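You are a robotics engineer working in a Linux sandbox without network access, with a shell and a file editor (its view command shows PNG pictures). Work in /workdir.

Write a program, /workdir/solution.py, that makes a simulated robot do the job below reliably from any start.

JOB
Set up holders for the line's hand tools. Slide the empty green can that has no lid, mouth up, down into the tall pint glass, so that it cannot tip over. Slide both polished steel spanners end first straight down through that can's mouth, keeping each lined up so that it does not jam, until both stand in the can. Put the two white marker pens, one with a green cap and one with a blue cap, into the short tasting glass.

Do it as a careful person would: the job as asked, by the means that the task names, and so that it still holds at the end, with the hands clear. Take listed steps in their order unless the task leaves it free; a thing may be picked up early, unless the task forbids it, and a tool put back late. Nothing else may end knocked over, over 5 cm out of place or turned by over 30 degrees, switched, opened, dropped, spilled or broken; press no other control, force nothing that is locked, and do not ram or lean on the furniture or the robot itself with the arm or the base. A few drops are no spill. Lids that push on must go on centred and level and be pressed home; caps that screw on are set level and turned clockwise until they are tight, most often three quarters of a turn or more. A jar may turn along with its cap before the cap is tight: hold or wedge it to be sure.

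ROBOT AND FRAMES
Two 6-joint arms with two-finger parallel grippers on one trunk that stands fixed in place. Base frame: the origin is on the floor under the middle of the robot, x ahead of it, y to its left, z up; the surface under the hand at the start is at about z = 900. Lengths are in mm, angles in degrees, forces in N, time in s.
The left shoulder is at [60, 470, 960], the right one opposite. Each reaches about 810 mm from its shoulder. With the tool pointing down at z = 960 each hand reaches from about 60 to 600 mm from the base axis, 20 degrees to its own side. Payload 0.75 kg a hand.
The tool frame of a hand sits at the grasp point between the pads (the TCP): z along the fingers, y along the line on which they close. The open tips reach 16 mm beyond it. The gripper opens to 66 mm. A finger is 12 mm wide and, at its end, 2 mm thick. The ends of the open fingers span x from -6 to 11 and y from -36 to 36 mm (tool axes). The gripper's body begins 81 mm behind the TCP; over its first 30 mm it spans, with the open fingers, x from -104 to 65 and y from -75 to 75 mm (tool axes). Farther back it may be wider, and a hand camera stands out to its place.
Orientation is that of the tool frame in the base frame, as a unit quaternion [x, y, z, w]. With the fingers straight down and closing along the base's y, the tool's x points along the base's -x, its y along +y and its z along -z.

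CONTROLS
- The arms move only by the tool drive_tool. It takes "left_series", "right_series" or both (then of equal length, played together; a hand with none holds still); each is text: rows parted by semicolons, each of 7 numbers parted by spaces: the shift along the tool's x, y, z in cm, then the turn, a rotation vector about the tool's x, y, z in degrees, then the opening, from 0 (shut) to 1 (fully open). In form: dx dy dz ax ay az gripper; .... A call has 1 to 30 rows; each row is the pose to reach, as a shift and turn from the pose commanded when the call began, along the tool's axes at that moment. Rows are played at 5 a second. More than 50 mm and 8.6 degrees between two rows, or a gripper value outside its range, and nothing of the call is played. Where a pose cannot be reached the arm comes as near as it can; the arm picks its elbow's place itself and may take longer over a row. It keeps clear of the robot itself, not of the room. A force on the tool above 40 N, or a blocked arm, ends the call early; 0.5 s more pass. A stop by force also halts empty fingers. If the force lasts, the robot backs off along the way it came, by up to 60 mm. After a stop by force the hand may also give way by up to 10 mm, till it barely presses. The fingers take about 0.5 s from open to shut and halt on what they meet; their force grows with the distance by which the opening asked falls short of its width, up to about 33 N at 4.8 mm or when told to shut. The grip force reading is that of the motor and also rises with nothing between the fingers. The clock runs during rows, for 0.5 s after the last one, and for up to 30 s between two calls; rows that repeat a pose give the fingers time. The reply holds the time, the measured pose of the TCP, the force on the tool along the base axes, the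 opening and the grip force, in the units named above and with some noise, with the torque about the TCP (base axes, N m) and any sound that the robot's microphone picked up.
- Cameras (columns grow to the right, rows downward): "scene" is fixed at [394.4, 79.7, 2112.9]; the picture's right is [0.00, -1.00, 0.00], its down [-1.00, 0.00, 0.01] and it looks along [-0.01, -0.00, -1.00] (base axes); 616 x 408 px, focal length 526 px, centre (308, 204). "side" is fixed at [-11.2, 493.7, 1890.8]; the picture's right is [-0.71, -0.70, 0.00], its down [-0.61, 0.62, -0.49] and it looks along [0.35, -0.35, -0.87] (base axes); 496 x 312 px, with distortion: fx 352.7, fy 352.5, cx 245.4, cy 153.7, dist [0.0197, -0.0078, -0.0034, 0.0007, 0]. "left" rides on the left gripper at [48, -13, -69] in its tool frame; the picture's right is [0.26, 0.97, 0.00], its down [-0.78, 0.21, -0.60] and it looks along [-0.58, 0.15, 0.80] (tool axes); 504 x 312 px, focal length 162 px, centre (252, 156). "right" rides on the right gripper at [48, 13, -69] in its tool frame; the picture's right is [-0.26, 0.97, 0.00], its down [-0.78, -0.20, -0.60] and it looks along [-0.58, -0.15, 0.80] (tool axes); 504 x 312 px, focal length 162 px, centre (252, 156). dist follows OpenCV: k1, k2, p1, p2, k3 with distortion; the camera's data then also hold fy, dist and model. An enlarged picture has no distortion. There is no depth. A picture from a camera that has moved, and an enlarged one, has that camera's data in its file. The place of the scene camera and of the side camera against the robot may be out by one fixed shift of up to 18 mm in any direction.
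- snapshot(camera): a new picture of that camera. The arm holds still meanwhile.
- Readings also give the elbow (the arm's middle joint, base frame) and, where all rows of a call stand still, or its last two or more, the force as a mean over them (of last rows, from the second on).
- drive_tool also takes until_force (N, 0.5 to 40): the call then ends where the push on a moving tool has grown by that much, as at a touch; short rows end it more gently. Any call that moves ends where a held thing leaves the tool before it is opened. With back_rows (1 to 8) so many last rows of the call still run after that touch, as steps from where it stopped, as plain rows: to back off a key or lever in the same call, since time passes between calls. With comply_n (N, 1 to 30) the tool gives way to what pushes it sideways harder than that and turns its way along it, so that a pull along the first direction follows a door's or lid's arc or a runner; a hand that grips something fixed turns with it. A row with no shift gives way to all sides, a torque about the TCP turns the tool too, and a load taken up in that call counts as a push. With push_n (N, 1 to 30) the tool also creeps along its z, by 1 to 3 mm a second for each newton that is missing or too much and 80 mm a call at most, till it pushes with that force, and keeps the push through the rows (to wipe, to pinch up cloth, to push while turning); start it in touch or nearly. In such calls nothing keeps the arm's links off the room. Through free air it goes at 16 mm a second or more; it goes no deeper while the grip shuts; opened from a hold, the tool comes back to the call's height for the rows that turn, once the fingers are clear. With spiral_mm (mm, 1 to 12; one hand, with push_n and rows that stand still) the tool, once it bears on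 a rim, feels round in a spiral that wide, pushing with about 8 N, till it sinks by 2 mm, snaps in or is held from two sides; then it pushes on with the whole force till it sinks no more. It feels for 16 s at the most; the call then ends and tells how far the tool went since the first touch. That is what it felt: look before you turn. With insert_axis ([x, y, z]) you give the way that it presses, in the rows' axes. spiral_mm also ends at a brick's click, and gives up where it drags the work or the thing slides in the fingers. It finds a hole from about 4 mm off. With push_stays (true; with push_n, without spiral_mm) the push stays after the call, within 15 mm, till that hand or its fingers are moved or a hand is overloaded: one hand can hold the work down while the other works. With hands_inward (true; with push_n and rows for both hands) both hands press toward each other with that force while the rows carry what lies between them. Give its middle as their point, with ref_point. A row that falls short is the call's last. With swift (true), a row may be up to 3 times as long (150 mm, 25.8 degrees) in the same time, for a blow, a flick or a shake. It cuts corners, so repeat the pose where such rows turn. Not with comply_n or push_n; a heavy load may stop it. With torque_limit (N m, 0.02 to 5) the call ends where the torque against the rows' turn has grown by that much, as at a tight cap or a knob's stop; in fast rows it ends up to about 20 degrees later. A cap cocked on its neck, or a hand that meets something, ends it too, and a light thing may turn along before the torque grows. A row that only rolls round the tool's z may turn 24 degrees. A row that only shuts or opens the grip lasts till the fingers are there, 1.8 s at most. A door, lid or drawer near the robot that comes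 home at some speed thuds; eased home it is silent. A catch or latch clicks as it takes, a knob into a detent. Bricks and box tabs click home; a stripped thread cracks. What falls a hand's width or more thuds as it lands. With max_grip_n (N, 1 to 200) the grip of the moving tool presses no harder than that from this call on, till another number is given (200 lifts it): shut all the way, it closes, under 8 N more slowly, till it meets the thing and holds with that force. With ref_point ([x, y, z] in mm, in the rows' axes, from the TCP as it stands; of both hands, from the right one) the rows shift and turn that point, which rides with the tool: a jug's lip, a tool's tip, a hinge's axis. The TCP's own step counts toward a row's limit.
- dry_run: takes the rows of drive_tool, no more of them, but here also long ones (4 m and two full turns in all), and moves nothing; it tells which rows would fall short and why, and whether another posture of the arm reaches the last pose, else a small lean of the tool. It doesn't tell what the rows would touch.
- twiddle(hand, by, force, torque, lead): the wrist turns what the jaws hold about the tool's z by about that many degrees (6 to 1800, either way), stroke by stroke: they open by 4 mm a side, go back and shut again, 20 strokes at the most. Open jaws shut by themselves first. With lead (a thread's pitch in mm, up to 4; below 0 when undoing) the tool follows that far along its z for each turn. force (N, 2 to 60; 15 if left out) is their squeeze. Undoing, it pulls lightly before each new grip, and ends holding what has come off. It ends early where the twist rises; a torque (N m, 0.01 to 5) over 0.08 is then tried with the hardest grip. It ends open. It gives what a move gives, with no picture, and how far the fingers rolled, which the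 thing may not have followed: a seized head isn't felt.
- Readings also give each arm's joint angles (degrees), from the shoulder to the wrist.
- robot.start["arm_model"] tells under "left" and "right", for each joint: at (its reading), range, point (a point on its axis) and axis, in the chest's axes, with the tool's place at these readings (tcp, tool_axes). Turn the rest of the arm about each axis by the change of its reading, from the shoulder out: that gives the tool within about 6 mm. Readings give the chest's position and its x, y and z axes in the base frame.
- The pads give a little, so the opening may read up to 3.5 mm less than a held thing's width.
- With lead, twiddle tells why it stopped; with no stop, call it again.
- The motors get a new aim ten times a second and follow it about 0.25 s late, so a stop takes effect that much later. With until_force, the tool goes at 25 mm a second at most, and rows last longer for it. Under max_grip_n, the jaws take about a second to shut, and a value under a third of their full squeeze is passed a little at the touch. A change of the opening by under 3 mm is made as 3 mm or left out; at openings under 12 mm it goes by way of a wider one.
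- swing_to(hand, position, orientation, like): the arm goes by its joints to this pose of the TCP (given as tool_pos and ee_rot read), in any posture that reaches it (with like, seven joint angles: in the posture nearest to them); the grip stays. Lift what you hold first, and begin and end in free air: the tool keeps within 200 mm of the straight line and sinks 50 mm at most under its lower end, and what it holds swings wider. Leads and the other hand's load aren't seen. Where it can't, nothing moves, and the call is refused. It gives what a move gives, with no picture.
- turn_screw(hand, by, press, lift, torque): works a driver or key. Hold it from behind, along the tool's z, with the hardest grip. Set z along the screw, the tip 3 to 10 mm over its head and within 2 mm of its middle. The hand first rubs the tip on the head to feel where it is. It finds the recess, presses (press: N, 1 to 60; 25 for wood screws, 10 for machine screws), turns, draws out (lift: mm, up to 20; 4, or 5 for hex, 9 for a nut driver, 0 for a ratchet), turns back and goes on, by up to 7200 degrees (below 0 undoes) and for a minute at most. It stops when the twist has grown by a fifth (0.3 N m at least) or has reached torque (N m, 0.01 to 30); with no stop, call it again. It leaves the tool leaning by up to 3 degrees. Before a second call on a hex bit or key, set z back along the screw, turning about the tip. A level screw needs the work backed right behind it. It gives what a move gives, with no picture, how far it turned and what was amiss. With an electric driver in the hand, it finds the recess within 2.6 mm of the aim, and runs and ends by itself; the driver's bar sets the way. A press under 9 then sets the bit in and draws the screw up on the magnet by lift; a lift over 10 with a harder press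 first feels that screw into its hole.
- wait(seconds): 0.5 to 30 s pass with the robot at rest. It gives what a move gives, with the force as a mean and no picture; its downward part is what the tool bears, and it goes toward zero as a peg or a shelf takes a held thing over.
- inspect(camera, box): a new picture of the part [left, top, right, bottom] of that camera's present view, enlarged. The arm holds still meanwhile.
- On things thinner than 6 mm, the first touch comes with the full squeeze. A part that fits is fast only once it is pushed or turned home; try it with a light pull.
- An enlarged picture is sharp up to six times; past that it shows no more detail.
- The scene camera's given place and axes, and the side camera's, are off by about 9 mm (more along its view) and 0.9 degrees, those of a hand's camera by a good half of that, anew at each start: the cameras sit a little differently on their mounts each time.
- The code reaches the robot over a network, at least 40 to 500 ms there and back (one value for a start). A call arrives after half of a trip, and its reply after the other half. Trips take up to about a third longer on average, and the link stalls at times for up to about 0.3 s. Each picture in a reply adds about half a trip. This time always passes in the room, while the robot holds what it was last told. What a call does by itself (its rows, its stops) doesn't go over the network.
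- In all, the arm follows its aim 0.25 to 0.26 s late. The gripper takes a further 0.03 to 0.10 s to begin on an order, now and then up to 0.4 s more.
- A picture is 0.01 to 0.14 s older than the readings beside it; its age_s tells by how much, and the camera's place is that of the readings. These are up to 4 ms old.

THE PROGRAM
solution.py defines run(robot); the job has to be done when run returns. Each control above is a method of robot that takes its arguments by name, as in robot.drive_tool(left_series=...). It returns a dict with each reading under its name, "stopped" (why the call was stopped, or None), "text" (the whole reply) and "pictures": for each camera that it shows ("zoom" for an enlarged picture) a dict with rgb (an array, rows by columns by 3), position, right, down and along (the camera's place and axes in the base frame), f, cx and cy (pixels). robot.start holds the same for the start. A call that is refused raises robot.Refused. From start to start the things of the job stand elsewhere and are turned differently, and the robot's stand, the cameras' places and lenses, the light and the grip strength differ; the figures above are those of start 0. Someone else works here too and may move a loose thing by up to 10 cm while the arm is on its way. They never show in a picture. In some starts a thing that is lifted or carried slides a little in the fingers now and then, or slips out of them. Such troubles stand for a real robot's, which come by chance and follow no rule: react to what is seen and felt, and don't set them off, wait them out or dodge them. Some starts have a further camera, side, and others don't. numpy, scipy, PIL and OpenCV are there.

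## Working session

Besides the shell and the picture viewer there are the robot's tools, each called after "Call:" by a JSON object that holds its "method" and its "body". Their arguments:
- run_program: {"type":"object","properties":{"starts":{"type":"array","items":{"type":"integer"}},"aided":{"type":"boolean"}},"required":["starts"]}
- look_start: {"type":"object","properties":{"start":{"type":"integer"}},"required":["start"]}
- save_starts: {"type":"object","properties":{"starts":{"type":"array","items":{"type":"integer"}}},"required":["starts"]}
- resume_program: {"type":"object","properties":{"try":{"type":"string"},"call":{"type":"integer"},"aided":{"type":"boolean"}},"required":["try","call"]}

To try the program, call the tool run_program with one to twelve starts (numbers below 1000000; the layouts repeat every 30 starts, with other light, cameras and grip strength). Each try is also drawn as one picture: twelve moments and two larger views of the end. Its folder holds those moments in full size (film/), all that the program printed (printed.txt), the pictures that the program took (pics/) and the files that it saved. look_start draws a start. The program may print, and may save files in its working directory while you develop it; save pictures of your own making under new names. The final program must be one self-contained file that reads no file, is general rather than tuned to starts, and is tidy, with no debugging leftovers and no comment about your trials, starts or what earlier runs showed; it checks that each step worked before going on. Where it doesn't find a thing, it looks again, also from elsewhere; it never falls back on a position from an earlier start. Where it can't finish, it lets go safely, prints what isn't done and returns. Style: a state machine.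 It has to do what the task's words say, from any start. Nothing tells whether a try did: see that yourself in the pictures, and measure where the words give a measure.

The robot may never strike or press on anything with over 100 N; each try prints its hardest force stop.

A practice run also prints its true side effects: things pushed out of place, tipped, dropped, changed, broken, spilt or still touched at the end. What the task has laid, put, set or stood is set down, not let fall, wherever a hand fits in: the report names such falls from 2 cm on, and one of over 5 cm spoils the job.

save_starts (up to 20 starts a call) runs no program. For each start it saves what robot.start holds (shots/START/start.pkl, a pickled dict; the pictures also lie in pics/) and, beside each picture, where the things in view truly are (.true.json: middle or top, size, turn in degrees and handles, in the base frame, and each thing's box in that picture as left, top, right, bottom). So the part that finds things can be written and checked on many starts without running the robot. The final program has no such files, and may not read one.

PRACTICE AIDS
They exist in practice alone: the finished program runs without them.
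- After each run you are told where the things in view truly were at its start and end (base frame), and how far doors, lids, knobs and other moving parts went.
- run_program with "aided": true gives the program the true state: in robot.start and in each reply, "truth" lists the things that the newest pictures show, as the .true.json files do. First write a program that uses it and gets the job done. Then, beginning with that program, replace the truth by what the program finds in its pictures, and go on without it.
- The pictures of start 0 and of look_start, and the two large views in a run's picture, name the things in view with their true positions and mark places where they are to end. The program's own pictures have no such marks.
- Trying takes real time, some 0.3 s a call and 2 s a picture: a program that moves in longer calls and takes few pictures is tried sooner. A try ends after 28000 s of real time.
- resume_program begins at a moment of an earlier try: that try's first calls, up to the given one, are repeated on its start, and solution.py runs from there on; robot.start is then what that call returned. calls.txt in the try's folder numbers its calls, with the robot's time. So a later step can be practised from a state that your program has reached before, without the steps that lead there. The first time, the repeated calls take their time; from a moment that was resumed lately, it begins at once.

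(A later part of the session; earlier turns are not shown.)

Call:
{"method": "run_program", "body": {"starts": [6,0], "aided": true}}

```text
start 6: the program ran to its end; ended at 362 s after 183 calls; force stops 0; side effects: none; picture: runs/018_start6/film.png
truly, at the start (base frame, mm): open can middle [379.0, -17.0, 977.0], turned 164.0 degrees; sample glass middle [585.0, 281.0, 975.0], turned 145.0 degrees; spanner middle [416.0, 324.0, 904.0], turned 85.0 degrees; rail spanner middle [327.0, 146.0, 904.0], turned -89.0 degrees; marker pen middle [422.0, -225.0, 909.0], turned -108.0 degrees; tasting glass middle [501.0, -90.0, 946.0], turned -172.0 degrees; marker pen middle [305.0, -197.0, 909.0], turned -108.0 degrees; can tab middle [535.0, -619.0, 1054.0], turned to -0.0 degrees (shut 0.0, open 85.0); pilsner can middle [524.0, -620.0, 978.0], turned -85.0 degrees; can tab middle [520.0, -730.0, 1054.0], turned to -0.0 degrees (shut 0.0, open 85.0); green start button middle [600.0, -443.0, 967.0], slid to -0.0 (shut 0.0, open 5.0); red stop button middle [600.0, -517.0, 967.0], slid to -0.0 (shut 0.0, open 5.0); can tab middle [608.0, -652.0, 1099.0], turned to -0.0 degrees (shut 0.0, open 85.0); dark ale can middle [612.0, -661.0, 1023.0], turned 28.0 degrees; dark ale can middle [524.0, -740.0, 978.0], turned -50.0 degrees; emergency stop middle [665.0, -524.0, 985.0], slid to 0.0 (shut 0.0, open 7.0)
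truly, at the end (base frame, mm): open can middle [378.0, -21.0, 977.0], turned 167.0 degrees; sample glass middle [585.0, 281.0, 975.0], turned 145.0 degrees; spanner middle [416.0, 324.0, 904.0], turned 85.0 degrees; rail spanner middle [347.0, 149.0, 904.0], turned -83.0 degrees; marker pen middle [422.0, -225.0, 909.0], turned -108.0 degrees; tasting glass middle [501.0, -90.0, 946.0], turned -172.0 degrees; marker pen middle [305.0, -197.0, 909.0], turned -108.0 degrees; can tab middle [535.0, -619.0, 1054.0], turned to -0.0 degrees (shut 0.0, open 85.0); pilsner can middle [524.0, -620.0, 978.0], turned -85.0 degrees; can tab middle [520.0, -730.0, 1054.0], turned to -0.0 degrees (shut 0.0, open 85.0); green start button middle [600.0, -443.0, 967.0], slid to -0.0 (shut 0.0, open 5.0); red stop button middle [600.0, -517.0, 967.0], slid to -0.0 (shut 0.0, open 5.0); can tab middle [608.0, -652.0, 1099.0], turned to -0.0 degrees (shut 0.0, open 85.0); dark ale can middle [612.0, -661.0, 1023.0], turned 28.0 degrees; dark ale can middle [524.0, -740.0, 978.0], turned -50.0 degrees; emergency stop middle [665.0, -524.0, 985.0], slid to 0.0 (shut 0.0, open 7.0)
truly, parts that move: can tab turns from 0 (shut) to 85 (open) degrees: -0 at the start, -0 to -0 on the way, -0 at the end; can tab turns from 0 (shut) to 85 (open) degrees: -0 at the start, -0 to -0 on the way, -0 at the end; green start button slides from 0 (shut) to 5 (open) mm: -0 at the start, -0 to -0 on the way, -0 at the end; red stop button slides from 0 (shut) to 5 (open) mm: -0 at the start, -0 to -0 on the way, -0 at the end; can tab turns from 0 (shut) to 85 (open) degrees: -0 at the start, -0 to -0 on the way, -0 at the end; emergency stop slides from 0 (shut) to 7 (open) mm: 0 at the start, 0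 to 0 on the way, 0 at the end
0 80 0 op 18.1 tilt 1 -> 1 z 45.5 of 45.7 op 18.1 yaw 0.0
0 76.5 0 op 18.3 tilt 1 -> 1 z 40.5 of 41.4 op 18.3 yaw -1.0
0 73 0 op 18.1 tilt 1 -> 1 z 42.5 of 43.4 op 18.1 yaw -1.0
0 70 0 op 18.1 tilt 1 -> 1 z 41.5 of 43.1 op 18.1 yaw 0.0
12 76.5 0 op 18.1 tilt 1 -> 1 z 40.5 of 41.9 op 18.1 yaw 0.0
24 76.5 0 op 18.3 tilt 1 -> 1 z 38.5 of 39.6 op 18.1 yaw -1.0
-12 76.5 0 op 18.1 tilt 1 -> 1 z 41.5 of 42.6 op 18.1 yaw 0.0
0 76.5 6 op 18.1 tilt 1 -> 1 z 40.5 of 42.1 op 18.1 yaw 5.0
0 40 0 op 12.0 tilt 1 -> 1 z 40.5 of 42.0 op 12.0 yaw 0.0
0 25 0 op 12.4 shut  LOST
0 -45 0 op 16.4 tilt 20 -> 19 z 27.5 of 45.5 op 16.0 yaw 0.0
0 -68 0 op 28.8 tilt 1 -> 1 z 43.5 of 44.8 op 28.8 yaw 1.0
0 -73.5 0 op 28.8 tilt 1 -> 1 z 43.5 of 44.3 op 28.8 yaw 1.0
0 -78 0 op 28.8 tilt 0 -> 0 z 40.5 of 41.3 op 28.8 yaw 1.0

start 0: the program crashed; ended at 17 s after 9 calls; force stops 1, the hardest at 40 N; side effects: glass is still touched; picture: runs/018_start0/film.png
truly, at the start (base frame, mm): open can middle [479.0, 148.0, 977.0], turned 120.0 degrees; sample glass middle [623.0, 344.0, 975.0], turned -19.0 degrees; spanner middle [457.0, 340.0, 904.0], turned 178.0 degrees; rail spanner middle [274.0, 404.0, 904.0], turned -85.0 degrees; marker pen middle [322.0, -22.0, 909.0], turned 46.0 degrees; tasting glass middle [536.0, -100.0, 946.0], turned -37.0 degrees; marker pen middle [318.0, -191.0, 909.0], turned -79.0 degrees; can tab middle [535.0, -619.0, 1054.0], turned to -0.0 degrees (shut 0.0, open 85.0); pilsner can middle [524.0, -620.0, 978.0], turned -85.0 degrees; green start button middle [600.0, -443.0, 967.0], slid to -0.0 (shut 0.0, open 5.0); red stop button middle [600.0, -517.0, 967.0], slid to -0.0 (shut 0.0, open 5.0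); dark ale can middle [612.0, -661.0, 1023.0], turned 28.0 degrees; dark ale can middle [524.0, -740.0, 978.0], turned -50.0 degrees; emergency stop middle [665.0, -524.0, 985.0], slid to 0.0 (shut 0.0, open 7.0); speed dial middle [663.0, -446.0, 971.0], turned to 0.0 degrees (shut -60.0, open 60.0); dark ale can middle [612.0, -728.0, 1023.0], turned -3.0 degrees
truly, at the end (base frame, mm): open can middle [479.0, 148.0, 977.0], turned 120.0 degrees; sample glass middle [620.0, 342.0, 976.0], turned -19.0 degrees; spanner middle [457.0, 340.0, 904.0], turned 178.0 degrees; rail spanner middle [274.0, 404.0, 904.0], turned -85.0 degrees; marker pen middle [322.0, -22.0, 909.0], turned 46.0 degrees; tasting glass middle [536.0, -100.0, 946.0], turned -37.0 degrees; marker pen middle [318.0, -191.0, 909.0], turned -79.0 degrees; can tab middle [535.0, -619.0, 1054.0], turned to -0.0 degrees (shut 0.0, open 85.0); pilsner can middle [524.0, -620.0, 978.0], turned -85.0 degrees; green start button middle [600.0, -443.0, 967.0], slid to -0.0 (shut 0.0, open 5.0); red stop button middle [600.0, -517.0, 967.0], slid to -0.0 (shut 0.0, open 5.0); dark ale can middle [612.0, -661.0, 1023.0], turned 28.0 degrees; dark ale can middle [524.0, -740.0, 978.0], turned -50.0 degrees; emergency stop middle [665.0, -524.0, 985.0], slid to 0.0 (shut 0.0, open 7.0); speed dial middle [663.0, -446.0, 971.0], turned to 0.0 degrees (shut -60.0, open 60.0); dark ale can middle [612.0, -728.0, 1023.0], turned -3.0 degrees
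truly, parts that move: can tab turns from 0 (shut) to 85 (open) degrees: -0 at the start, -0 to -0 on the way, -0 at the end; green start button slides from 0 (shut) to 5 (open) mm: -0 at the start, -0 to -0 on the way, -0 at the end; red stop button slides from 0 (shut) to 5 (open) mm: -0 at the start, -0 to -0 on the way, -0 at the end; emergency stop slides from 0 (shut) to 7 (open) mm: 0 at the start, 0 to 0 on the way, 0 at the end; speed dial turns from -60 (shut) to 60 (open) degrees: 0 at the start, 0 to 0 on the way, 0 at the end
Traceback (most recent call last):
  File "solution.py", line 928, in run
    try: experiment(Spy(robot))
         ~~~~~~~~~~^^^^^^^^^^^^
  File "solution.py", line 959, in experiment
    L.grip=50/66; L.glide(shifted(G,[0,0,20])); L.settle(1.2,TIP); L.glide(G,step=4); r=''; o=0
                                                                   ~~~~~~~^^^^^^^^^^
  File "solution.py", line 370, in glide
    self.follow(path)
    ~~~~~~~~~~~^^^^^^
  File "solution.py", line 326, in follow
    self.play(aims + [aims[-1]] * 2 + [self.aim(last, 0.5 * self.direction)])
    ~~~~~~~~~^^^^^^^^^^^^^^^^^^^^^^^^^^^^^^^^^^^^^^^^^^^^^^^^^^^^^^^^^^^^^^^^
  File "solution.py", line 315, in play
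    self.check_stop()
    ~~~~~~~~~~~~~~~^^
  File "solution.py", line 295, in check_stop
    raise Trouble(f"the {self.name} arm was stopped: {self.stopped}")
<run_path>.Trouble: the left arm was stopped: stopped in row 5 (left hand): the force on the tool passed its limit at 40 N (the readings are from after the stop); the commanded pose is now the measured one
```

```bash
cd /workdir && ls -la . src dev exp && wc -l src/*.py
```

```text
.:
total 92
drwxr-xr-x 10 agent agent  4096 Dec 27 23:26 .
drwxr-xr-x 22 root  root   4096 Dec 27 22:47 ..
drwxr-xr-x  2 agent agent  4096 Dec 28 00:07 dev
drwxr-xr-x  2 agent agent  4096 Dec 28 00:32 exp
drwxr-xr-x  2 agent agent  4096 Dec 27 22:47 pics
drwxr-xr-x 23 agent agent  4096 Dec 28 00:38 runs
drwxr-xr-x 32 agent agent  4096 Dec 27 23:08 shots
-rw-r--r--  1 agent agent 46554 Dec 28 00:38 solution.py
drwxr-xr-x  2 agent agent  4096 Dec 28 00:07 src
drwxr-xr-x  3 agent agent  4096 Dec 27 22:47 start0
drwxr-xr-x  2 agent agent  4096 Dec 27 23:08 view

dev:
total 84
drwxr-xr-x  2 agent agent 4096 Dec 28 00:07 .
drwxr-xr-x 10 agent agent 4096 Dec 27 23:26 ..
-rw-r--r--  1 agent agent 3585 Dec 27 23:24 ba.py
-rw-r--r--  1 agent agent 2698 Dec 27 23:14 base0.py
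-rw-r--r--  1 agent agent  764 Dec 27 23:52 cal.py
-rw-r--r--  1 agent agent 1404 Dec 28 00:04 dyn.py
-rw-r--r--  1 agent agent 2157 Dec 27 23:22 fitbox.py
-rw-r--r--  1 agent agent 1311 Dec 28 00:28 harness.py
-rw-r--r--  1 agent agent 1415 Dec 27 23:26 lag.py
-rw-r--r--  1 agent agent  459 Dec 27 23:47 load.py
-rwxr-xr-x  1 agent agent   48 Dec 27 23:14 mk.sh
-rw-r--r--  1 agent agent  637 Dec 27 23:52 mkcal.py
-rw-r--r--  1 agent agent  626 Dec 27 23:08 mont.py
-rw-r--r--  1 agent agent  760 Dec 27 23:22 ortho.py
-rw-r--r--  1 agent agent 1253 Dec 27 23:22 ov.py
-rw-r--r--  1 agent agent 1686 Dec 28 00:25 plantest.py
-rw-r--r--  1 agent agent  392 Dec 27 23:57 show.py
-rw-r--r--  1 agent agent  946 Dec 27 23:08 summ.py
-rw-r--r--  1 agent agent 4240 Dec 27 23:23 tex.py
-rw-r--r--  1 agent agent  606 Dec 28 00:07 truthlib.py

exp:
total 44
drwxr-xr-x  2 agent agent 4096 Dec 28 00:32 .
drwxr-xr-x 10 agent agent 4096 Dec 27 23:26 ..
-rw-r--r--  1 agent agent 1445 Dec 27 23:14 e1.py
-rw-r--r--  1 agent agent 1282 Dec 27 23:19 e2.py
-rw-r--r--  1 agent agent 1238 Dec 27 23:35 e3.py
-rw-r--r--  1 agent agent 1676 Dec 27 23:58 e4.py
-rw-r--r--  1 agent agent  899 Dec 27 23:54 e5.py
-rw-r--r--  1 agent agent  896 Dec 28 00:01 e6.py
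-rw-r--r--  1 agent agent 3596 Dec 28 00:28 e7.py
-rw-r--r--  1 agent agent 1540 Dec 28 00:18 e8.py
-rw-r--r--  1 agent agent 1856 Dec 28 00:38 e9.py

src:
total 68
drwxr-xr-x  2 agent agent  4096 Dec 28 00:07 .
drwxr-xr-x 10 agent agent  4096 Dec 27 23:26 ..
-rw-r--r--  1 agent agent   309 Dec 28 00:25 00_head.py
-rw-r--r--  1 agent agent  4127 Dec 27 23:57 10_geometry.py
-rw-r--r--  1 agent agent 12001 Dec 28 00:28 20_arm.py
-rw-r--r--  1 agent agent  8716 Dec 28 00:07 30_cameras.py
-rw-r--r--  1 agent agent  4454 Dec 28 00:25 40_things.py
-rw-r--r--  1 agent agent 12410 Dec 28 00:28 60_planner.py
   13 src/00_head.py
  133 src/10_geometry.py
  231 src/20_arm.py
  170 src/30_cameras.py
  112 src/40_things.py
  236 src/60_planner.py
  895 total
```

```bash
cd /workdir && cat src/00_head.py src/10_geometry.py src/20_arm.py
```

```text
"""Sets up tool holders: can into pint glass, spanners into the can, pens into the tasting glass."""

import bisect
import copy
import itertools
import math
from dataclasses import dataclass

import cv2
import numpy as np
from scipy.optimize import least_squares
from scipy.spatial.transform import Rotation

# ---------------------------------------------------------------- geometry

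EX, EY, UP = np.eye(3)
TABLE = 900.0


def unit(v):
    v = np.asarray(v, float)
    return v / np.linalg.norm(v, axis=-1, keepdims=True)


def turn(axis, degrees):
    """Matrix of a turn about a unit axis."""
    x, y, z = axis
    c, s = math.cos(math.radians(degrees)), math.sin(math.radians(degrees))
    k = 1 - c
    return np.array([[c + x * x * k, x * y * k - z * s, x * z * k + y * s],
                     [x * y * k + z * s, c + y * y * k, y * z * k - x * s],
                     [x * z * k - y * s, y * z * k + x * s, c + z * z * k]])


def spin(vector):
    """Matrix of a rotation vector in degrees."""
    angle = math.sqrt(vector[0] ** 2 + vector[1] ** 2 + vector[2] ** 2)
    return turn(np.asarray(vector) / angle, angle) if angle > 1e-9 else np.eye(3)


def spin_of(matrix):
    return Rotation.from_matrix(matrix).as_rotvec(degrees=True)


def pose(position=(0, 0, 0), axes=None):
    matrix = np.eye(4)
    matrix[:3, 3] = position
    if axes is not None:
        matrix[:3, :3] = axes
    return matrix


def inverse(frame):
    return pose(-frame[:3, :3].T @ frame[:3, 3], frame[:3, :3].T)


def place(frame, points):
    """Points of a frame in the frame's parent."""
    return np.asarray(points, float) @ frame[:3, :3].T + frame[:3, 3]


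def shifted(frame, shift):
    return pose(frame[:3, 3] + shift, frame[:3, :3])


def nudge(six):
    """Small pose from a shift and a rotation vector."""
    return pose(six[:3], spin(six[3:]))


def blend(a, b, share):
    """Pose on the straight way from a to b."""
    swivel = spin(spin_of(a[:3, :3] @ b[:3, :3].T) * (1 - share))
    return pose(a[:3, 3] + (b[:3, 3] - a[:3, 3]) * share, swivel @ b[:3, :3])


def heading(degrees):
    return np.array([math.cos(math.radians(degrees)), math.sin(math.radians(degrees)), 0.0])


def bearing(v):
    return math.degrees(math.atan2(v[1], v[0]))


def wrap(degrees):
    return (degrees + 180) % 360 - 180


def angle_between(a, b):
    return math.degrees(math.acos(np.clip(unit(a) @ unit(b), -1, 1)))


def tool_axes(yaw, pitch, roll=0.0):
    """Fingers raised by pitch from straight down toward the heading yaw."""
    return turn(UP, yaw) @ turn(EY, 180 - pitch) @ turn(UP, roll)


class View:
    """A picture with the pose of its camera (axes: right, down, along)."""

    def __init__(self, rgb, frame, f, centre):
        self.rgb, self.frame, self.f, self.centre = rgb, frame, f, np.asarray(centre, float)

    @classmethod
    def of(cls, picture):
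        axes = np.column_stack([picture["right"], picture["down"], picture["along"]])
        frame = pose(picture["position"], Rotation.from_matrix(axes).as_matrix())
        return cls(picture["rgb"], frame, picture["f"], (picture["cx"], picture["cy"]))

    @property
    def eye(self):
        return self.frame[:3, 3]

    @property
    def size(self):
        return np.array(self.rgb.shape[1::-1], float)

    def moved(self, frame):
        other = copy.copy(self)
        other.frame = frame
        return other

    def project(self, points):
        local = (np.asarray(points, float) - self.eye) @ self.frame[:3, :3]
        return self.centre + self.f * local[..., :2] / np.maximum(local[..., 2:], 1e-3)

    def rays(self, pixels):
        flat = (np.asarray(pixels, float) - self.centre) / self.f
        return flat @ self.frame[:3, :2].T + self.frame[:3, 2]

    def on_level(self, pixels, z):
        rays = self.rays(pixels)
        return self.eye + rays * (z - self.eye[2]) / rays[..., 2:]

    def sample(self, image, points):
        """Values of an image of this view where a grid of points shows; 0 outside."""
        pixels = np.clip(self.project(points) - 0.5, -9, 9999).astype(np.float32)
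        return cv2.remap(image, pixels[..., 0], pixels[..., 1], cv2.INTER_LINEAR)


def level_grid(low, high, step, z):
    """Points of a level rectangle; rows run along x, columns along y."""
    x, y = np.meshgrid(np.arange(low[0], high[0], step), np.arange(low[1], high[1], step), indexing="ij")
    return np.stack([x, y, np.full_like(x, z)], -1)


# -------------------------------------------------------------------- arms

class Trouble(Exception):
    """A step did not go as it should."""


JOINTS = [0, 1, 3, 4, 5, 6]                     # readings that belong to the six joints
WRIST_TO_TOOL = turn(EY, 90)
FRICTION = np.array([0.10, 0.88, 0.32, 0.12, 0.17, 0.22])   # degrees that a moving joint trails
GIVE = np.array([0.0, 0.225, 0.10, 0.5, 0.5, 0.0])          # degrees of sag for a N m
ERROR_SPREAD = np.array([2.5] * 6 + [6, 6, 4, 0.3, 0.3, 0.01] + [3] * 3 + [0.4] * 3)


class Arm:
    """One arm. Poses are true poses; joint angles are those that the motors read."""

    def __init__(self, robot, name):
        self.robot, self.name = robot, name
        model = robot.start["arm_model"][name]
        points = np.array(model["point"]) + robot.start["chest position"]
        axes, at = np.array(model["axis"]), np.array(model["at"])
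        tcp = np.array(model["tcp"]) + robot.start["chest position"]
        upper, fore = points[3] - points[1], points[5] - points[3]
        self.shoulder = points[1]
        self.side = math.copysign(1, self.shoulder[1])
        self.lengths = [np.linalg.norm(v) for v in (upper, fore, tcp - points[5])]
        self.crank = math.degrees(math.atan2(upper[0], upper[2])) - at[1]
        self.signs = np.sign([axes[0, 2], 1, 1, axes[4] @ fore, 1, axes[6] @ (tcp - points[5])])
        self.limits = np.array(model["range"])[JOINTS]
        self.errors = np.zeros(len(ERROR_SPREAD))   # joint offsets, shoulder mount, camera mount
        self.read(robot.start)
        self.goal, self.command = self.q.copy(), self.read_pose(self.q)
        self.home = self.q.copy()
        self.direction = np.zeros(6)
        self.lead = np.array([-FRICTION, FRICTION])  # of each joint's command, going down and going up
        self.grip, self.load = 1.0, 0.0
        self.lens = View.of(robot.start["pictures"][name])
        self.camera = inverse(self.command) @ self.lens.frame

    # kinematics

    def links(self, q):
        """Elbow, wrist and tool pose of the ideal arm."""
        a = q * self.signs
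        waist = turn(UP, a[0])
        elbow = self.shoulder + waist @ turn(EY, a[1] + self.crank)[:, 2] * self.lengths[0]
        fore = waist @ turn(EY, a[1] + a[2] - 90)
        wrist = elbow + fore[:, 0] * self.lengths[1]
        axes = fore @ turn(EX, a[3]) @ turn(EY, a[4]) @ turn(EX, a[5]) @ WRIST_TO_TOOL
        return elbow, wrist, pose(wrist + axes[:, 2] * self.lengths[2], axes)

    def read_pose(self, q):
        return self.links(q)[2]

    def mount(self, errors):
        return pose(self.shoulder) @ nudge(errors[6:12]) @ pose(-self.shoulder)

    def pose_at(self, q, errors=None):
        errors = self.errors if errors is None else errors
        return self.mount(errors) @ self.read_pose(q + errors[:6])

    def camera_frame(self, q, read_frame, errors=None):
        """True pose of the hand's camera, from the pose that came with its picture."""
        errors = self.errors if errors is None else errors
        return self.pose_at(q, errors) @ inverse(self.read_pose(q)) @ read_frame @ nudge(errors[12:])

    def posture(self, goal, margin=3.0):
        """The joint angles that reach a pose, or None. The wrist is always bent to the same side."""
        goal = inverse(self.mount(self.errors)) @ goal
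        upper, fore, hand = self.lengths
        w = goal[:3, 3] - goal[:3, 2] * hand - self.shoulder
        reach = np.linalg.norm(w)
        if not 150 < reach < upper + fore - 4 - margin:
            return None
        lean = math.degrees(math.atan2(math.hypot(w[0], w[1]), w[2])
                            - math.acos((upper ** 2 + reach ** 2 - fore ** 2) / (2 * upper * reach)))
        bend = math.degrees(math.acos((reach ** 2 - upper ** 2 - fore ** 2) / (2 * upper * fore)))
        m = (turn(UP, bearing(w)) @ turn(EY, lean + bend - 90)).T @ goal[:3, :3] @ WRIST_TO_TOOL.T
        wrist = np.degrees([math.atan2(m[1, 0], -m[2, 0]), math.acos(np.clip(m[0, 0], -1, 1)), math.atan2(m[0, 1], m[0, 2])])
        q = np.array([bearing(w), lean - self.crank, bend + self.crank, *wrist]) * self.signs - self.errors[:6]
        within = np.all(q > self.limits[:, 0] + margin) and np.all(q < self.limits[:, 1] - margin)
        return q if within and min(q[4], wrist[1]) > 2 * margin else None

    def through(self, q, goals, step, margin=3.0):
        """Postures along straight ways from a posture through some poses, or None."""
        path, begin = [q], self.pose_at(q)
        for goal in goals:
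            count = max(1, math.ceil(np.linalg.norm(goal[:3, 3] - begin[:3, 3]) / step),
                        math.ceil(np.linalg.norm(spin_of(goal[:3, :3] @ begin[:3, :3].T)) * 3 / step))
            for i in range(1, count + 1):
                path.append(self.posture(goal if i == count else blend(begin, goal, i / count), margin))
                if path[-1] is None or np.abs(path[-1] - path[-2]).max() > 60:
                    return None
            begin = goal
        return path[1:]

    def sag(self, q):
        """Degrees by which gravity holds each joint off its command."""
        elbow, wrist, tool = self.links(q)
        a = q * self.signs
        fore = turn(UP, a[0]) @ turn(EY, a[1] + a[2] - 90)
        hinges = {1: (self.shoulder, fore[:, 1]), 2: (elbow, fore[:, 1]),
                  3: (wrist, fore[:, 0] * self.signs[3]), 4: (wrist, fore @ turn(EX, a[3])[:, 1])}
        masses = [((self.shoulder + elbow) / 2, 0.8, 1), ((elbow + wrist) / 2, 0.75, 2),
                  (0.6 * wrist + 0.4 * tool[:3, 3], 0.75, 4), (tool[:3, 3], self.load, 4)]
        torque = np.zeros(6)
        for j, (point, axis) in hinges.items():
            lever = sum(mass * (centre - point) for centre, mass, last in masses if last >= j)
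            torque[j] = 0.00981 * (lever[0] * axis[1] - lever[1] * axis[0])
        return GIVE * torque

    def strain(self, q):
        """Grows where the arm is imprecise: stretched out, with a straight wrist, near a joint's end."""
        reach = np.linalg.norm(self.links(q)[1] - self.shoulder)
        wrist = min(q[4], q[4] + self.errors[4])
        room = min((q - self.limits[:, 0]).min(), (self.limits[:, 1] - q).min())
        return max(0, (reach - 555) / 20) ** 2 + max(0, (16 - wrist) / 7) ** 2 + max(0, (8 - room) / 4) ** 2

    # readings and moves

    def read(self, reply):
        self.q = np.array(reply[self.name + "_joint angles"])[JOINTS]
        self.opening = reply[self.name + "_opening"]
        self.stopped = reply["stopped"]
        tcp = self.read_pose(self.q)[:3, 3]
        slope = np.array([self.read_pose(self.q + step)[:3, 3] - tcp for step in np.eye(6)[:3]]).T
        self.q[:3] += np.linalg.solve(slope.T @ slope + 0.3 * np.eye(3), slope.T @ (reply[self.name + "_tool_pos"] - tcp))

    @property
    def pose(self):
        return self.pose_at(self.q)

    def wait(self, seconds=0.5):
        self.read(self.robot.wait(seconds=seconds))

    def aim(self, q, direction):
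        """The pose to command so that the soft joints come to q, moving in that direction."""
        q = q - self.sag(q) + self.lead.mean(0) + direction * (self.lead[1] - self.lead[0]) / 2
        return self.read_pose(np.clip(q, self.limits[:, 0] + 0.5, self.limits[:, 1] - 0.5))

    def let_be(self):
        """Makes the place where the arm has got to its goal."""
        self.goal, self.direction = self.q.copy(), np.zeros(6)

    def check_stop(self):
        if self.stopped:
            self.let_be()
            self.command = self.read_pose(self.q)
            raise Trouble(f"the {self.name} arm was stopped: {self.stopped}")

    def play(self, aims, **options):
        """Drives through poses of the ideal arm, in as many rows and calls as it takes."""
        rows, last = [], self.command
        for aim in aims:
            way = inverse(last) @ aim
            count = max(1, math.ceil(np.linalg.norm(way[:3, 3]) / 45),
                        math.ceil(np.linalg.norm(spin_of(way[:3, :3])) / 8))
            rows += [blend(last, aim, (i + 1) / count) for i in range(count)]
            last = aim
        for first in range(0, len(rows), 30):
            batch = rows[first:first + 30]
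            steps = [inverse(self.command) @ row for row in batch]
            series = ";".join(" ".join(f"{x:.4f}" for x in (*(step[:3, 3] / 10), *spin_of(step[:3, :3]), self.grip))
                              for step in steps)
            try:
                self.read(self.robot.drive_tool(**{self.name + "_series": series}, **options))
            except self.robot.Refused as refusal:
                raise Trouble(f"a move of the {self.name} arm was refused: {refusal}") from None
            self.check_stop()
            self.command = batch[-1]

    def follow(self, path):
        """Goes through closely spaced postures, leading each joint by its friction, then eases off."""
        aims, last = [], self.q
        for q in path:
            self.direction = np.where(np.abs(q - last) > 0.04, np.sign(q - last), 0.0)
            aims.append(self.aim(q, self.direction))
            last = q
        self.goal = last
        self.play(aims + [aims[-1]] * 2 + [self.aim(last, 0.5 * self.direction)])

    def swing(self, stops, pace=1.0):
        """Goes by the joints from posture to posture, easing in and out."""
        self.lead = np.array([-FRICTION, FRICTION])
        fine = np.vstack([self.q] + [np.linspace(a, b, 13)[1:] for a, b in zip([self.q] + stops, stops)])
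        poses = [self.read_pose(q) for q in fine]
        efforts = [max(np.linalg.norm(b[:3, 3] - a[:3, 3]) / 40, np.linalg.norm(spin_of(b[:3, :3] @ a[:3, :3].T)) / 7.5,
                       np.abs(r - q).max() / 12) for a, b, q, r in zip(poses, poses[1:], fine, fine[1:])]
        done = np.append(0, np.cumsum(efforts))
        count = math.ceil(done[-1] / pace) + 3
        speeds = np.minimum(1, np.minimum(np.arange(1, count + 1), np.arange(count, 0, -1)) / 3)
        marks = np.cumsum(speeds) / speeds.sum() * done[-1]
        self.follow(np.column_stack([np.interp(marks, done, joint) for joint in fine.T]))
        if np.linalg.norm(self.miss()) > 25 or np.abs(self.goal - self.q).max() > 25:
            self.let_be()
            raise Trouble(f"the {self.name} arm did not get where it was sent")

    def rest(self):
        """Takes the lead off the joints, so that they do not creep on."""
        self.direction = np.zeros(6)
        self.play([self.aim(self.goal, self.direction)])

    def miss(self, point=(0, 0, 0)):
        """What a point of the tool's frame still lacks of its goal."""
        return place(self.pose_at(self.goal), point) - place(self.pose, point)

    def settle(self, within=1.0, point=(0, 0, 0), tries=5):
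        """Corrects in free air till a point of the tool is that near its goal; tells whether it is."""
        for _ in range(tries):
            if np.linalg.norm(self.miss(point)) < within:
                return True
            gap = self.goal - self.q
            for row, way in enumerate((-1, 1)):
                self.lead[row] += np.where(self.direction == way, np.clip(0.6 * gap, -0.4, 0.4), 0.0)
            self.direction = np.where(np.abs(gap) > [0.05, 0.05, 0.06, 0.2, 0.12, 0.2], np.sign(gap), 0.0)
            self.play([self.aim(self.goal, self.direction)] * 3 + [self.aim(self.goal, 0.5 * self.direction)])
        return np.linalg.norm(self.miss(point)) < within

    def glide(self, *goals, step=15.0):
        """Moves the tool straight from pose to pose, by step mm in a row."""
        path = self.through(self.goal, goals, step, margin=1.0)
        if path is None:
            raise Trouble(f"the {self.name} arm cannot go straight on from here")
        self.follow(path)

    def set_grip(self, width, force=200):
        """Opens to a width in mm, or shuts with that force when the width is 0."""
        self.grip = min(width / 66, 1.0)
        self.play([self.command] * (7 if width == 0 else 3), max_grip_n=force)
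```

```bash
cd /workdir && cat src/30_cameras.py src/40_things.py
```

```text
# ------------------------------------------------- cameras and calibration

WORK_LOW, WORK_HIGH = np.array([200.0, -490.0]), np.array([820.0, 520.0])
SCENE_SPREAD = np.array([7, 7, 10, 0.7, 0.7, 0.7])
GRAIN_GRID = level_grid(WORK_LOW, WORK_HIGH, 1.5, TABLE)


def grain_map(view):
    """The speckle of the bench seen from above, evened out in contrast, and where it is usable."""
    detail = view.f / abs(view.eye[2] - TABLE) * 1.5
    rgb = cv2.GaussianBlur(view.rgb, (0, 0), max(0.3, 0.35 * detail))
    rgb = view.sample(rgb, GRAIN_GRID).astype(np.float32)
    grey = rgb @ np.float32([0.5, 0.35, 0.15])
    usable = ((grey > 80) & (rgb[..., 2] > rgb[..., 0] - 12)).astype(np.uint8)
    usable = cv2.erode(usable, np.ones((5, 5), np.uint8)).astype(np.float32)

    def mean(image, sigma):
        return cv2.GaussianBlur(image * usable, (0, 0), sigma) / (cv2.GaussianBlur(usable, (0, 0), sigma) + 1e-3)

    grain = (mean(grey, 1.0) - mean(grey, 4.0)) * usable
    return np.clip(grain / np.sqrt(mean(grain ** 2, 7.0) + 1.0), -2.5, 2.5), usable


def peak_offset(before, at, after):
    curve = before - 2 * at + after
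    return 0.5 * (before - after) / curve if curve < 0 else 0.0


def match_grain(reference, view, reach, half=20):
    """Patches of bench in a view: their pixels, and where they lie in the reference map.

    The speckle turns from light to dark near glare, so either sign of the correlation counts."""
    grain, usable = grain_map(view)
    padded = cv2.copyMakeBorder(reference, reach, reach, reach, reach, cv2.BORDER_CONSTANT, value=0)
    side = 2 * half + 1
    energy = cv2.boxFilter(padded ** 2, -1, (side, side), normalize=False) + 0.1 * side ** 2
    seen, known = [], []
    for i, j in itertools.product(range(half, grain.shape[0] - half, half), range(half, grain.shape[1] - half, half)):
        window = np.s_[i - half:i + half + 1, j - half:j + half + 1]
        patch = grain[window]
        if usable[window].mean() < 0.75 or patch.std() < 0.35:
            continue
        fit = cv2.matchTemplate(padded[i - half:i + half + 1 + 2 * reach, j - half:j + half + 1 + 2 * reach],
                                patch, cv2.TM_CCORR)
        fit = np.abs(fit) / np.sqrt((patch ** 2).sum() * energy[i:i + 2 * reach + 1, j:j + 2 * reach + 1])
        u, v = np.unravel_index(fit.argmax(), fit.shape)
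        if fit[u, v] > 0.35 and min(u, v) > 0 and max(u, v) < 2 * reach:
            shift = [u - reach + peak_offset(*fit[u - 1:u + 2, v]), v - reach + peak_offset(*fit[u, v - 1:v + 2]), 0]
            seen.append(GRAIN_GRID[i, j])
            known.append(GRAIN_GRID[i, j] + 1.5 * np.array(shift))
    return view.project(np.reshape(seen, (-1, 3))), np.reshape(known, (-1, 3))


def register(reference, view, reaches):
    """Lays a hand's picture on the reference map; gives the pixels and bench points that agree."""
    weight = np.diag([0.05] * 3 + [0.12] * 3)
    chance = np.random.default_rng(0)
    error = np.zeros(6)
    for reach in reaches:
        pixels, points = match_grain(reference, view.moved(view.frame @ nudge(error)), reach)
        if len(points) < 12:
            return pixels[:0], points[:0]

        def misfit(x):
            return (view.moved(view.frame @ nudge(x)).on_level(pixels, TABLE) - points)[:, :2]

        if reach > 10:
            now = misfit(error)
            slope = np.stack([(misfit(error + d) - now) / 0.01 for d in np.eye(6) * 0.01], -1)
            picks = [chance.choice(len(points), 3, replace=False) for _ in range(300)]
            steps = [np.linalg.lstsq(np.vstack([*slope[k], weight]), -np.append(now[k], weight @ error), rcond=None)[0]
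                     for k in picks]
            error = error + max(steps, key=lambda s: np.maximum(0, 36 - ((now + slope @ s) ** 2).sum(1)).sum())
        error = least_squares(lambda x: np.append(misfit(x), weight @ x), error, loss="cauchy", f_scale=1.5).x
    agree = np.linalg.norm(misfit(error), axis=1) < 3
    if agree.sum() < max(12, 0.6 * len(agree)):
        agree[:] = False
    return pixels[agree], points[agree]


class Cameras:
    """Takes pictures, and gives them the true poses of their cameras once it is calibrated."""

    def __init__(self, robot, arms):
        self.robot, self.arms = robot, arms
        self.lens = View.of(robot.start["pictures"]["scene"])
        self.errors = np.zeros(6)
        self.reference = self.reference_view = None
        self.sightings = []

    def scene_frame(self, errors=None):
        return self.lens.frame @ nudge(self.errors if errors is None else errors)

    def enlarge(self, camera, box):
        """A picture of a part of a camera's view. Enlarged pictures are free of distortion."""
        return View.of(self.robot.inspect(camera=camera, box=[round(float(x)) for x in box])["pictures"]["zoom"])

    @staticmethod
    def box_around(lens, points, most):
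        pixels = lens.project(points)
        low, high = np.clip(pixels.min(0), 0, lens.size), np.clip(pixels.max(0), 0, lens.size)
        half = lens.size / 2 * np.clip(((high - low) / lens.size).max(), 1 / most, 1)
        middle = np.clip((low + high) / 2, half, lens.size - half)
        return np.append(middle - half, middle + half)

    def scene_of(self, points):
        """The overhead picture of some points, as large as they allow."""
        frame = self.scene_frame()
        return self.enlarge("scene", self.box_around(self.lens.moved(frame), points, 5)).moved(frame)

    def overview(self, times=3):
        """The work area from above, put together from enlarged tiles."""
        lens = self.lens.moved(self.scene_frame())
        width, height = (lens.size * times).astype(int)
        canvas = np.zeros((height, width, 3), np.uint8)
        wanted = lens.project(level_grid(WORK_LOW, WORK_HIGH, 20.0, TABLE + 60).reshape(-1, 3))
        tile = lens.size / times
        for corner in itertools.product(range(times), repeat=2):
            low = tile * corner
            if np.all((wanted > low) & (wanted < low + tile), axis=1).any():
                part = self.enlarge("scene", [*np.floor(low), *np.ceil(low + tile)])
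                scale = lens.f * times / part.f
                shift = lens.centre * times - 0.5 - (part.centre - 0.5) * scale
                cv2.warpAffine(part.rgb, np.column_stack([np.eye(2) * scale, shift]), (width, height), dst=canvas,
                               flags=cv2.INTER_CUBIC, borderMode=cv2.BORDER_TRANSPARENT)
        return View(canvas, lens.frame, lens.f * times, lens.centre * times)

    def hand_raw(self, arm, points=None, most=3.0):
        lens = arm.lens.moved(arm.pose @ arm.camera @ nudge(arm.errors[12:]))
        box = [0, 0, *lens.size] if points is None else self.box_around(lens, points, most)
        return self.enlarge(arm.name, box)

    def hand_of(self, arm, points=None, most=3.0):
        """A picture of a hand's camera: of some points, or its whole view."""
        view = self.hand_raw(arm, points, most)
        return view.moved(arm.camera_frame(arm.q, view.frame))

    def set_reference(self, overview):
        self.reference_view, self.reference = overview, grain_map(overview)[0]

    def sight(self, arm, reaches=(36, 7, 3)):
        """Notes how a hand's camera sees the bench from where it is; tells whether it could."""
        raw = self.hand_raw(arm)
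        guess = self.reference_view.frame @ inverse(self.scene_frame()) @ arm.camera_frame(arm.q, raw.frame)
        pixels, points = register(self.reference, raw.moved(guess), reaches)
        if len(points):
            self.sightings.append((arm, arm.q, raw, pixels, self.reference_view.project(points)))
        return len(points) > 0

    def calibrate(self):
        """Fits the errors of joints and camera mounts to all sightings; gives each one's misfit in px."""
        spread = np.concatenate([SCENE_SPREAD] + [ERROR_SPREAD] * len(self.arms))

        def part(x, arm):
            return x[6:].reshape(len(self.arms), -1)[self.arms.index(arm)]

        def misfits(x):
            scene = self.reference_view.moved(self.scene_frame(x[:6]))
            return [raw.moved(arm.camera_frame(q, raw.frame, part(x, arm))).project(scene.on_level(overhead, TABLE))
                    - pixels for arm, q, raw, pixels, overhead in self.sightings]

        begin = np.concatenate([self.errors] + [arm.errors for arm in self.arms])
        x = least_squares(lambda x: np.append(np.concatenate(misfits(x)), x / spread), begin,
                          x_scale=spread, loss="soft_l1", f_scale=0.7, max_nfev=15).x
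        self.errors = x[:6]
        for arm in self.arms:
            arm.errors = part(x, arm)
        return np.array([np.median(np.linalg.norm(m, axis=1)) for m in misfits(x)])


# -------------------------------------------------------- things and hands

@dataclass(frozen=True, eq=False)
class Kind:
    name: str
    length: float
    radius: float
    bore: float = 0.0       # radius of a holder's mouth
    floor: float = 0.0      # how high over a holder's foot its contents come to rest


CAN = Kind("can", 154.0, 33.0, bore=26.5, floor=7.0)
PINT = Kind("pint glass", 150.0, 43.5, bore=39.0, floor=47.0)
TASTING = Kind("tasting glass", 92.0, 39.0, bore=36.0, floor=15.0)
SPANNER = Kind("spanner", 174.0, 10.0)
PEN = Kind("pen", 135.0, 9.0)
LYING_HEIGHT = {CAN: 33.0, SPANNER: 4.5, PEN: 9.0}


def axes_along(axis, across):
    """Axes with x along one direction and z as near as can be to another."""
    y = unit(np.cross(across, axis))
    return np.column_stack([axis, y, np.cross(axis, y)])


class Thing:
    """A thing at a pose. Its x axis points to its mouth, its cap or its open jaw."""

    def __init__(self, kind, frame):
        self.kind, self.frame = kind, frame

    @classmethod
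    def standing(cls, kind, xy, foot=TABLE):
        return cls(kind, pose([xy[0], xy[1], foot + kind.length / 2], axes_along(UP, EX)))

    @classmethod
    def lying(cls, kind, xy, yaw):
        return cls(kind, pose([xy[0], xy[1], TABLE + LYING_HEIGHT[kind]], turn(UP, yaw)))

    @property
    def centre(self):
        return self.frame[:3, 3]

    @property
    def axis(self):
        return self.frame[:3, 0]

    @property
    def upright(self):
        return abs(self.axis[2]) > 0.7

    def end(self, sign=1):
        return self.centre + sign * self.kind.length / 2 * self.axis

    def moved(self, frame):
        """The same thing, carried along by a change of frame."""
        return Thing(self.kind, frame @ self.frame)

    def distance(self, points):
        """How far points lie outside the rod or tube that holds the thing."""
        local = (points - self.centre) @ self.frame[:3, :3]
        along = np.abs(local[..., 0]) - self.kind.length / 2
        radius = np.hypot(local[..., 1], local[..., 2])
        across = radius - self.kind.radius
        if self.kind.bore:
            across = np.maximum(across, self.kind.bore - radius)
        return np.hypot(np.maximum(along, 0), np.maximum(across, 0)) + np.minimum(np.maximum(along, across), 0)

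    def skin(self):
        along, angle = np.meshgrid(np.linspace(-0.5, 0.5, 7) * self.kind.length, np.arange(6) * math.pi / 3)
        ring = self.kind.radius * np.stack([np.cos(angle), np.sin(angle)], -1)
        return place(self.frame, np.dstack([along, ring]).reshape(-1, 3))


TIP_Z, TIP_EDGES, EDGE_SLOPES = 15.5, (-2.5, 7.5), (-0.445, 0.21)
TIP = np.array([np.mean(TIP_EDGES), 0.0, TIP_Z])
HAND_BODY = np.array([(x, y, z) for xs, ys, zs in [
    ((-32, 32), (-75, -38, 0, 38, 75), (-75, -111)),        # rail
    ((65,), (-25, 25), (-72, -105)),                        # camera
    ((-70, -104), (-25, 25), (-81,)),                       # camera bracket
    ((-124, -70), (-25, 25), (-125,)),
    ((-35, 35), (-35, 35), (-150, -200))] for x in xs for y in ys for z in zs], float)


def finger_points(opening):
    """Points on the edges of both fingers, in the tool's frame."""
    back = np.array([0, 4, 8, 13, 18, 23, 28, 34, 40, 47, 55, 65, 75.0])
    return np.concatenate([np.column_stack([edge + slope * back, side * (opening / 2 + thick + flare * back), TIP_Z - back])
                           for edge, slope in zip(TIP_EDGES, EDGE_SLOPES) for side in (-1, 1)
                           for thick, flare in ((0, 0.08), (2.5, 0.3))])


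def arm_points(arm, q, tool_points):
    """Points of the forearm and of a set that rides with the tool, at a posture."""
    elbow, wrist, tool = arm.links(q + arm.errors[:6])
    forearm = wrist + np.outer([0.2, 0.45, 0.7], elbow - wrist) - 35 * UP
    return place(arm.mount(arm.errors), np.vstack([place(tool, tool_points), forearm]))


class Hold:
    """How a thing sits in the fingers; top is the sign of the end that is to be uppermost."""

    def __init__(self, thing, tool, top):
        self.thing, self.top = thing.moved(inverse(tool)), top
        self.foot, self.up = self.thing.end(-top), top * self.thing.axis

    def tool_pose(self, foot, up, yaw):
        """The pose that stands the thing on a point, along a direction, with the fingers heading yaw."""
        axes = axes_along(up, heading(yaw)) @ axes_along(self.up, UP).T
        return pose(foot - axes @ self.foot, axes)
```

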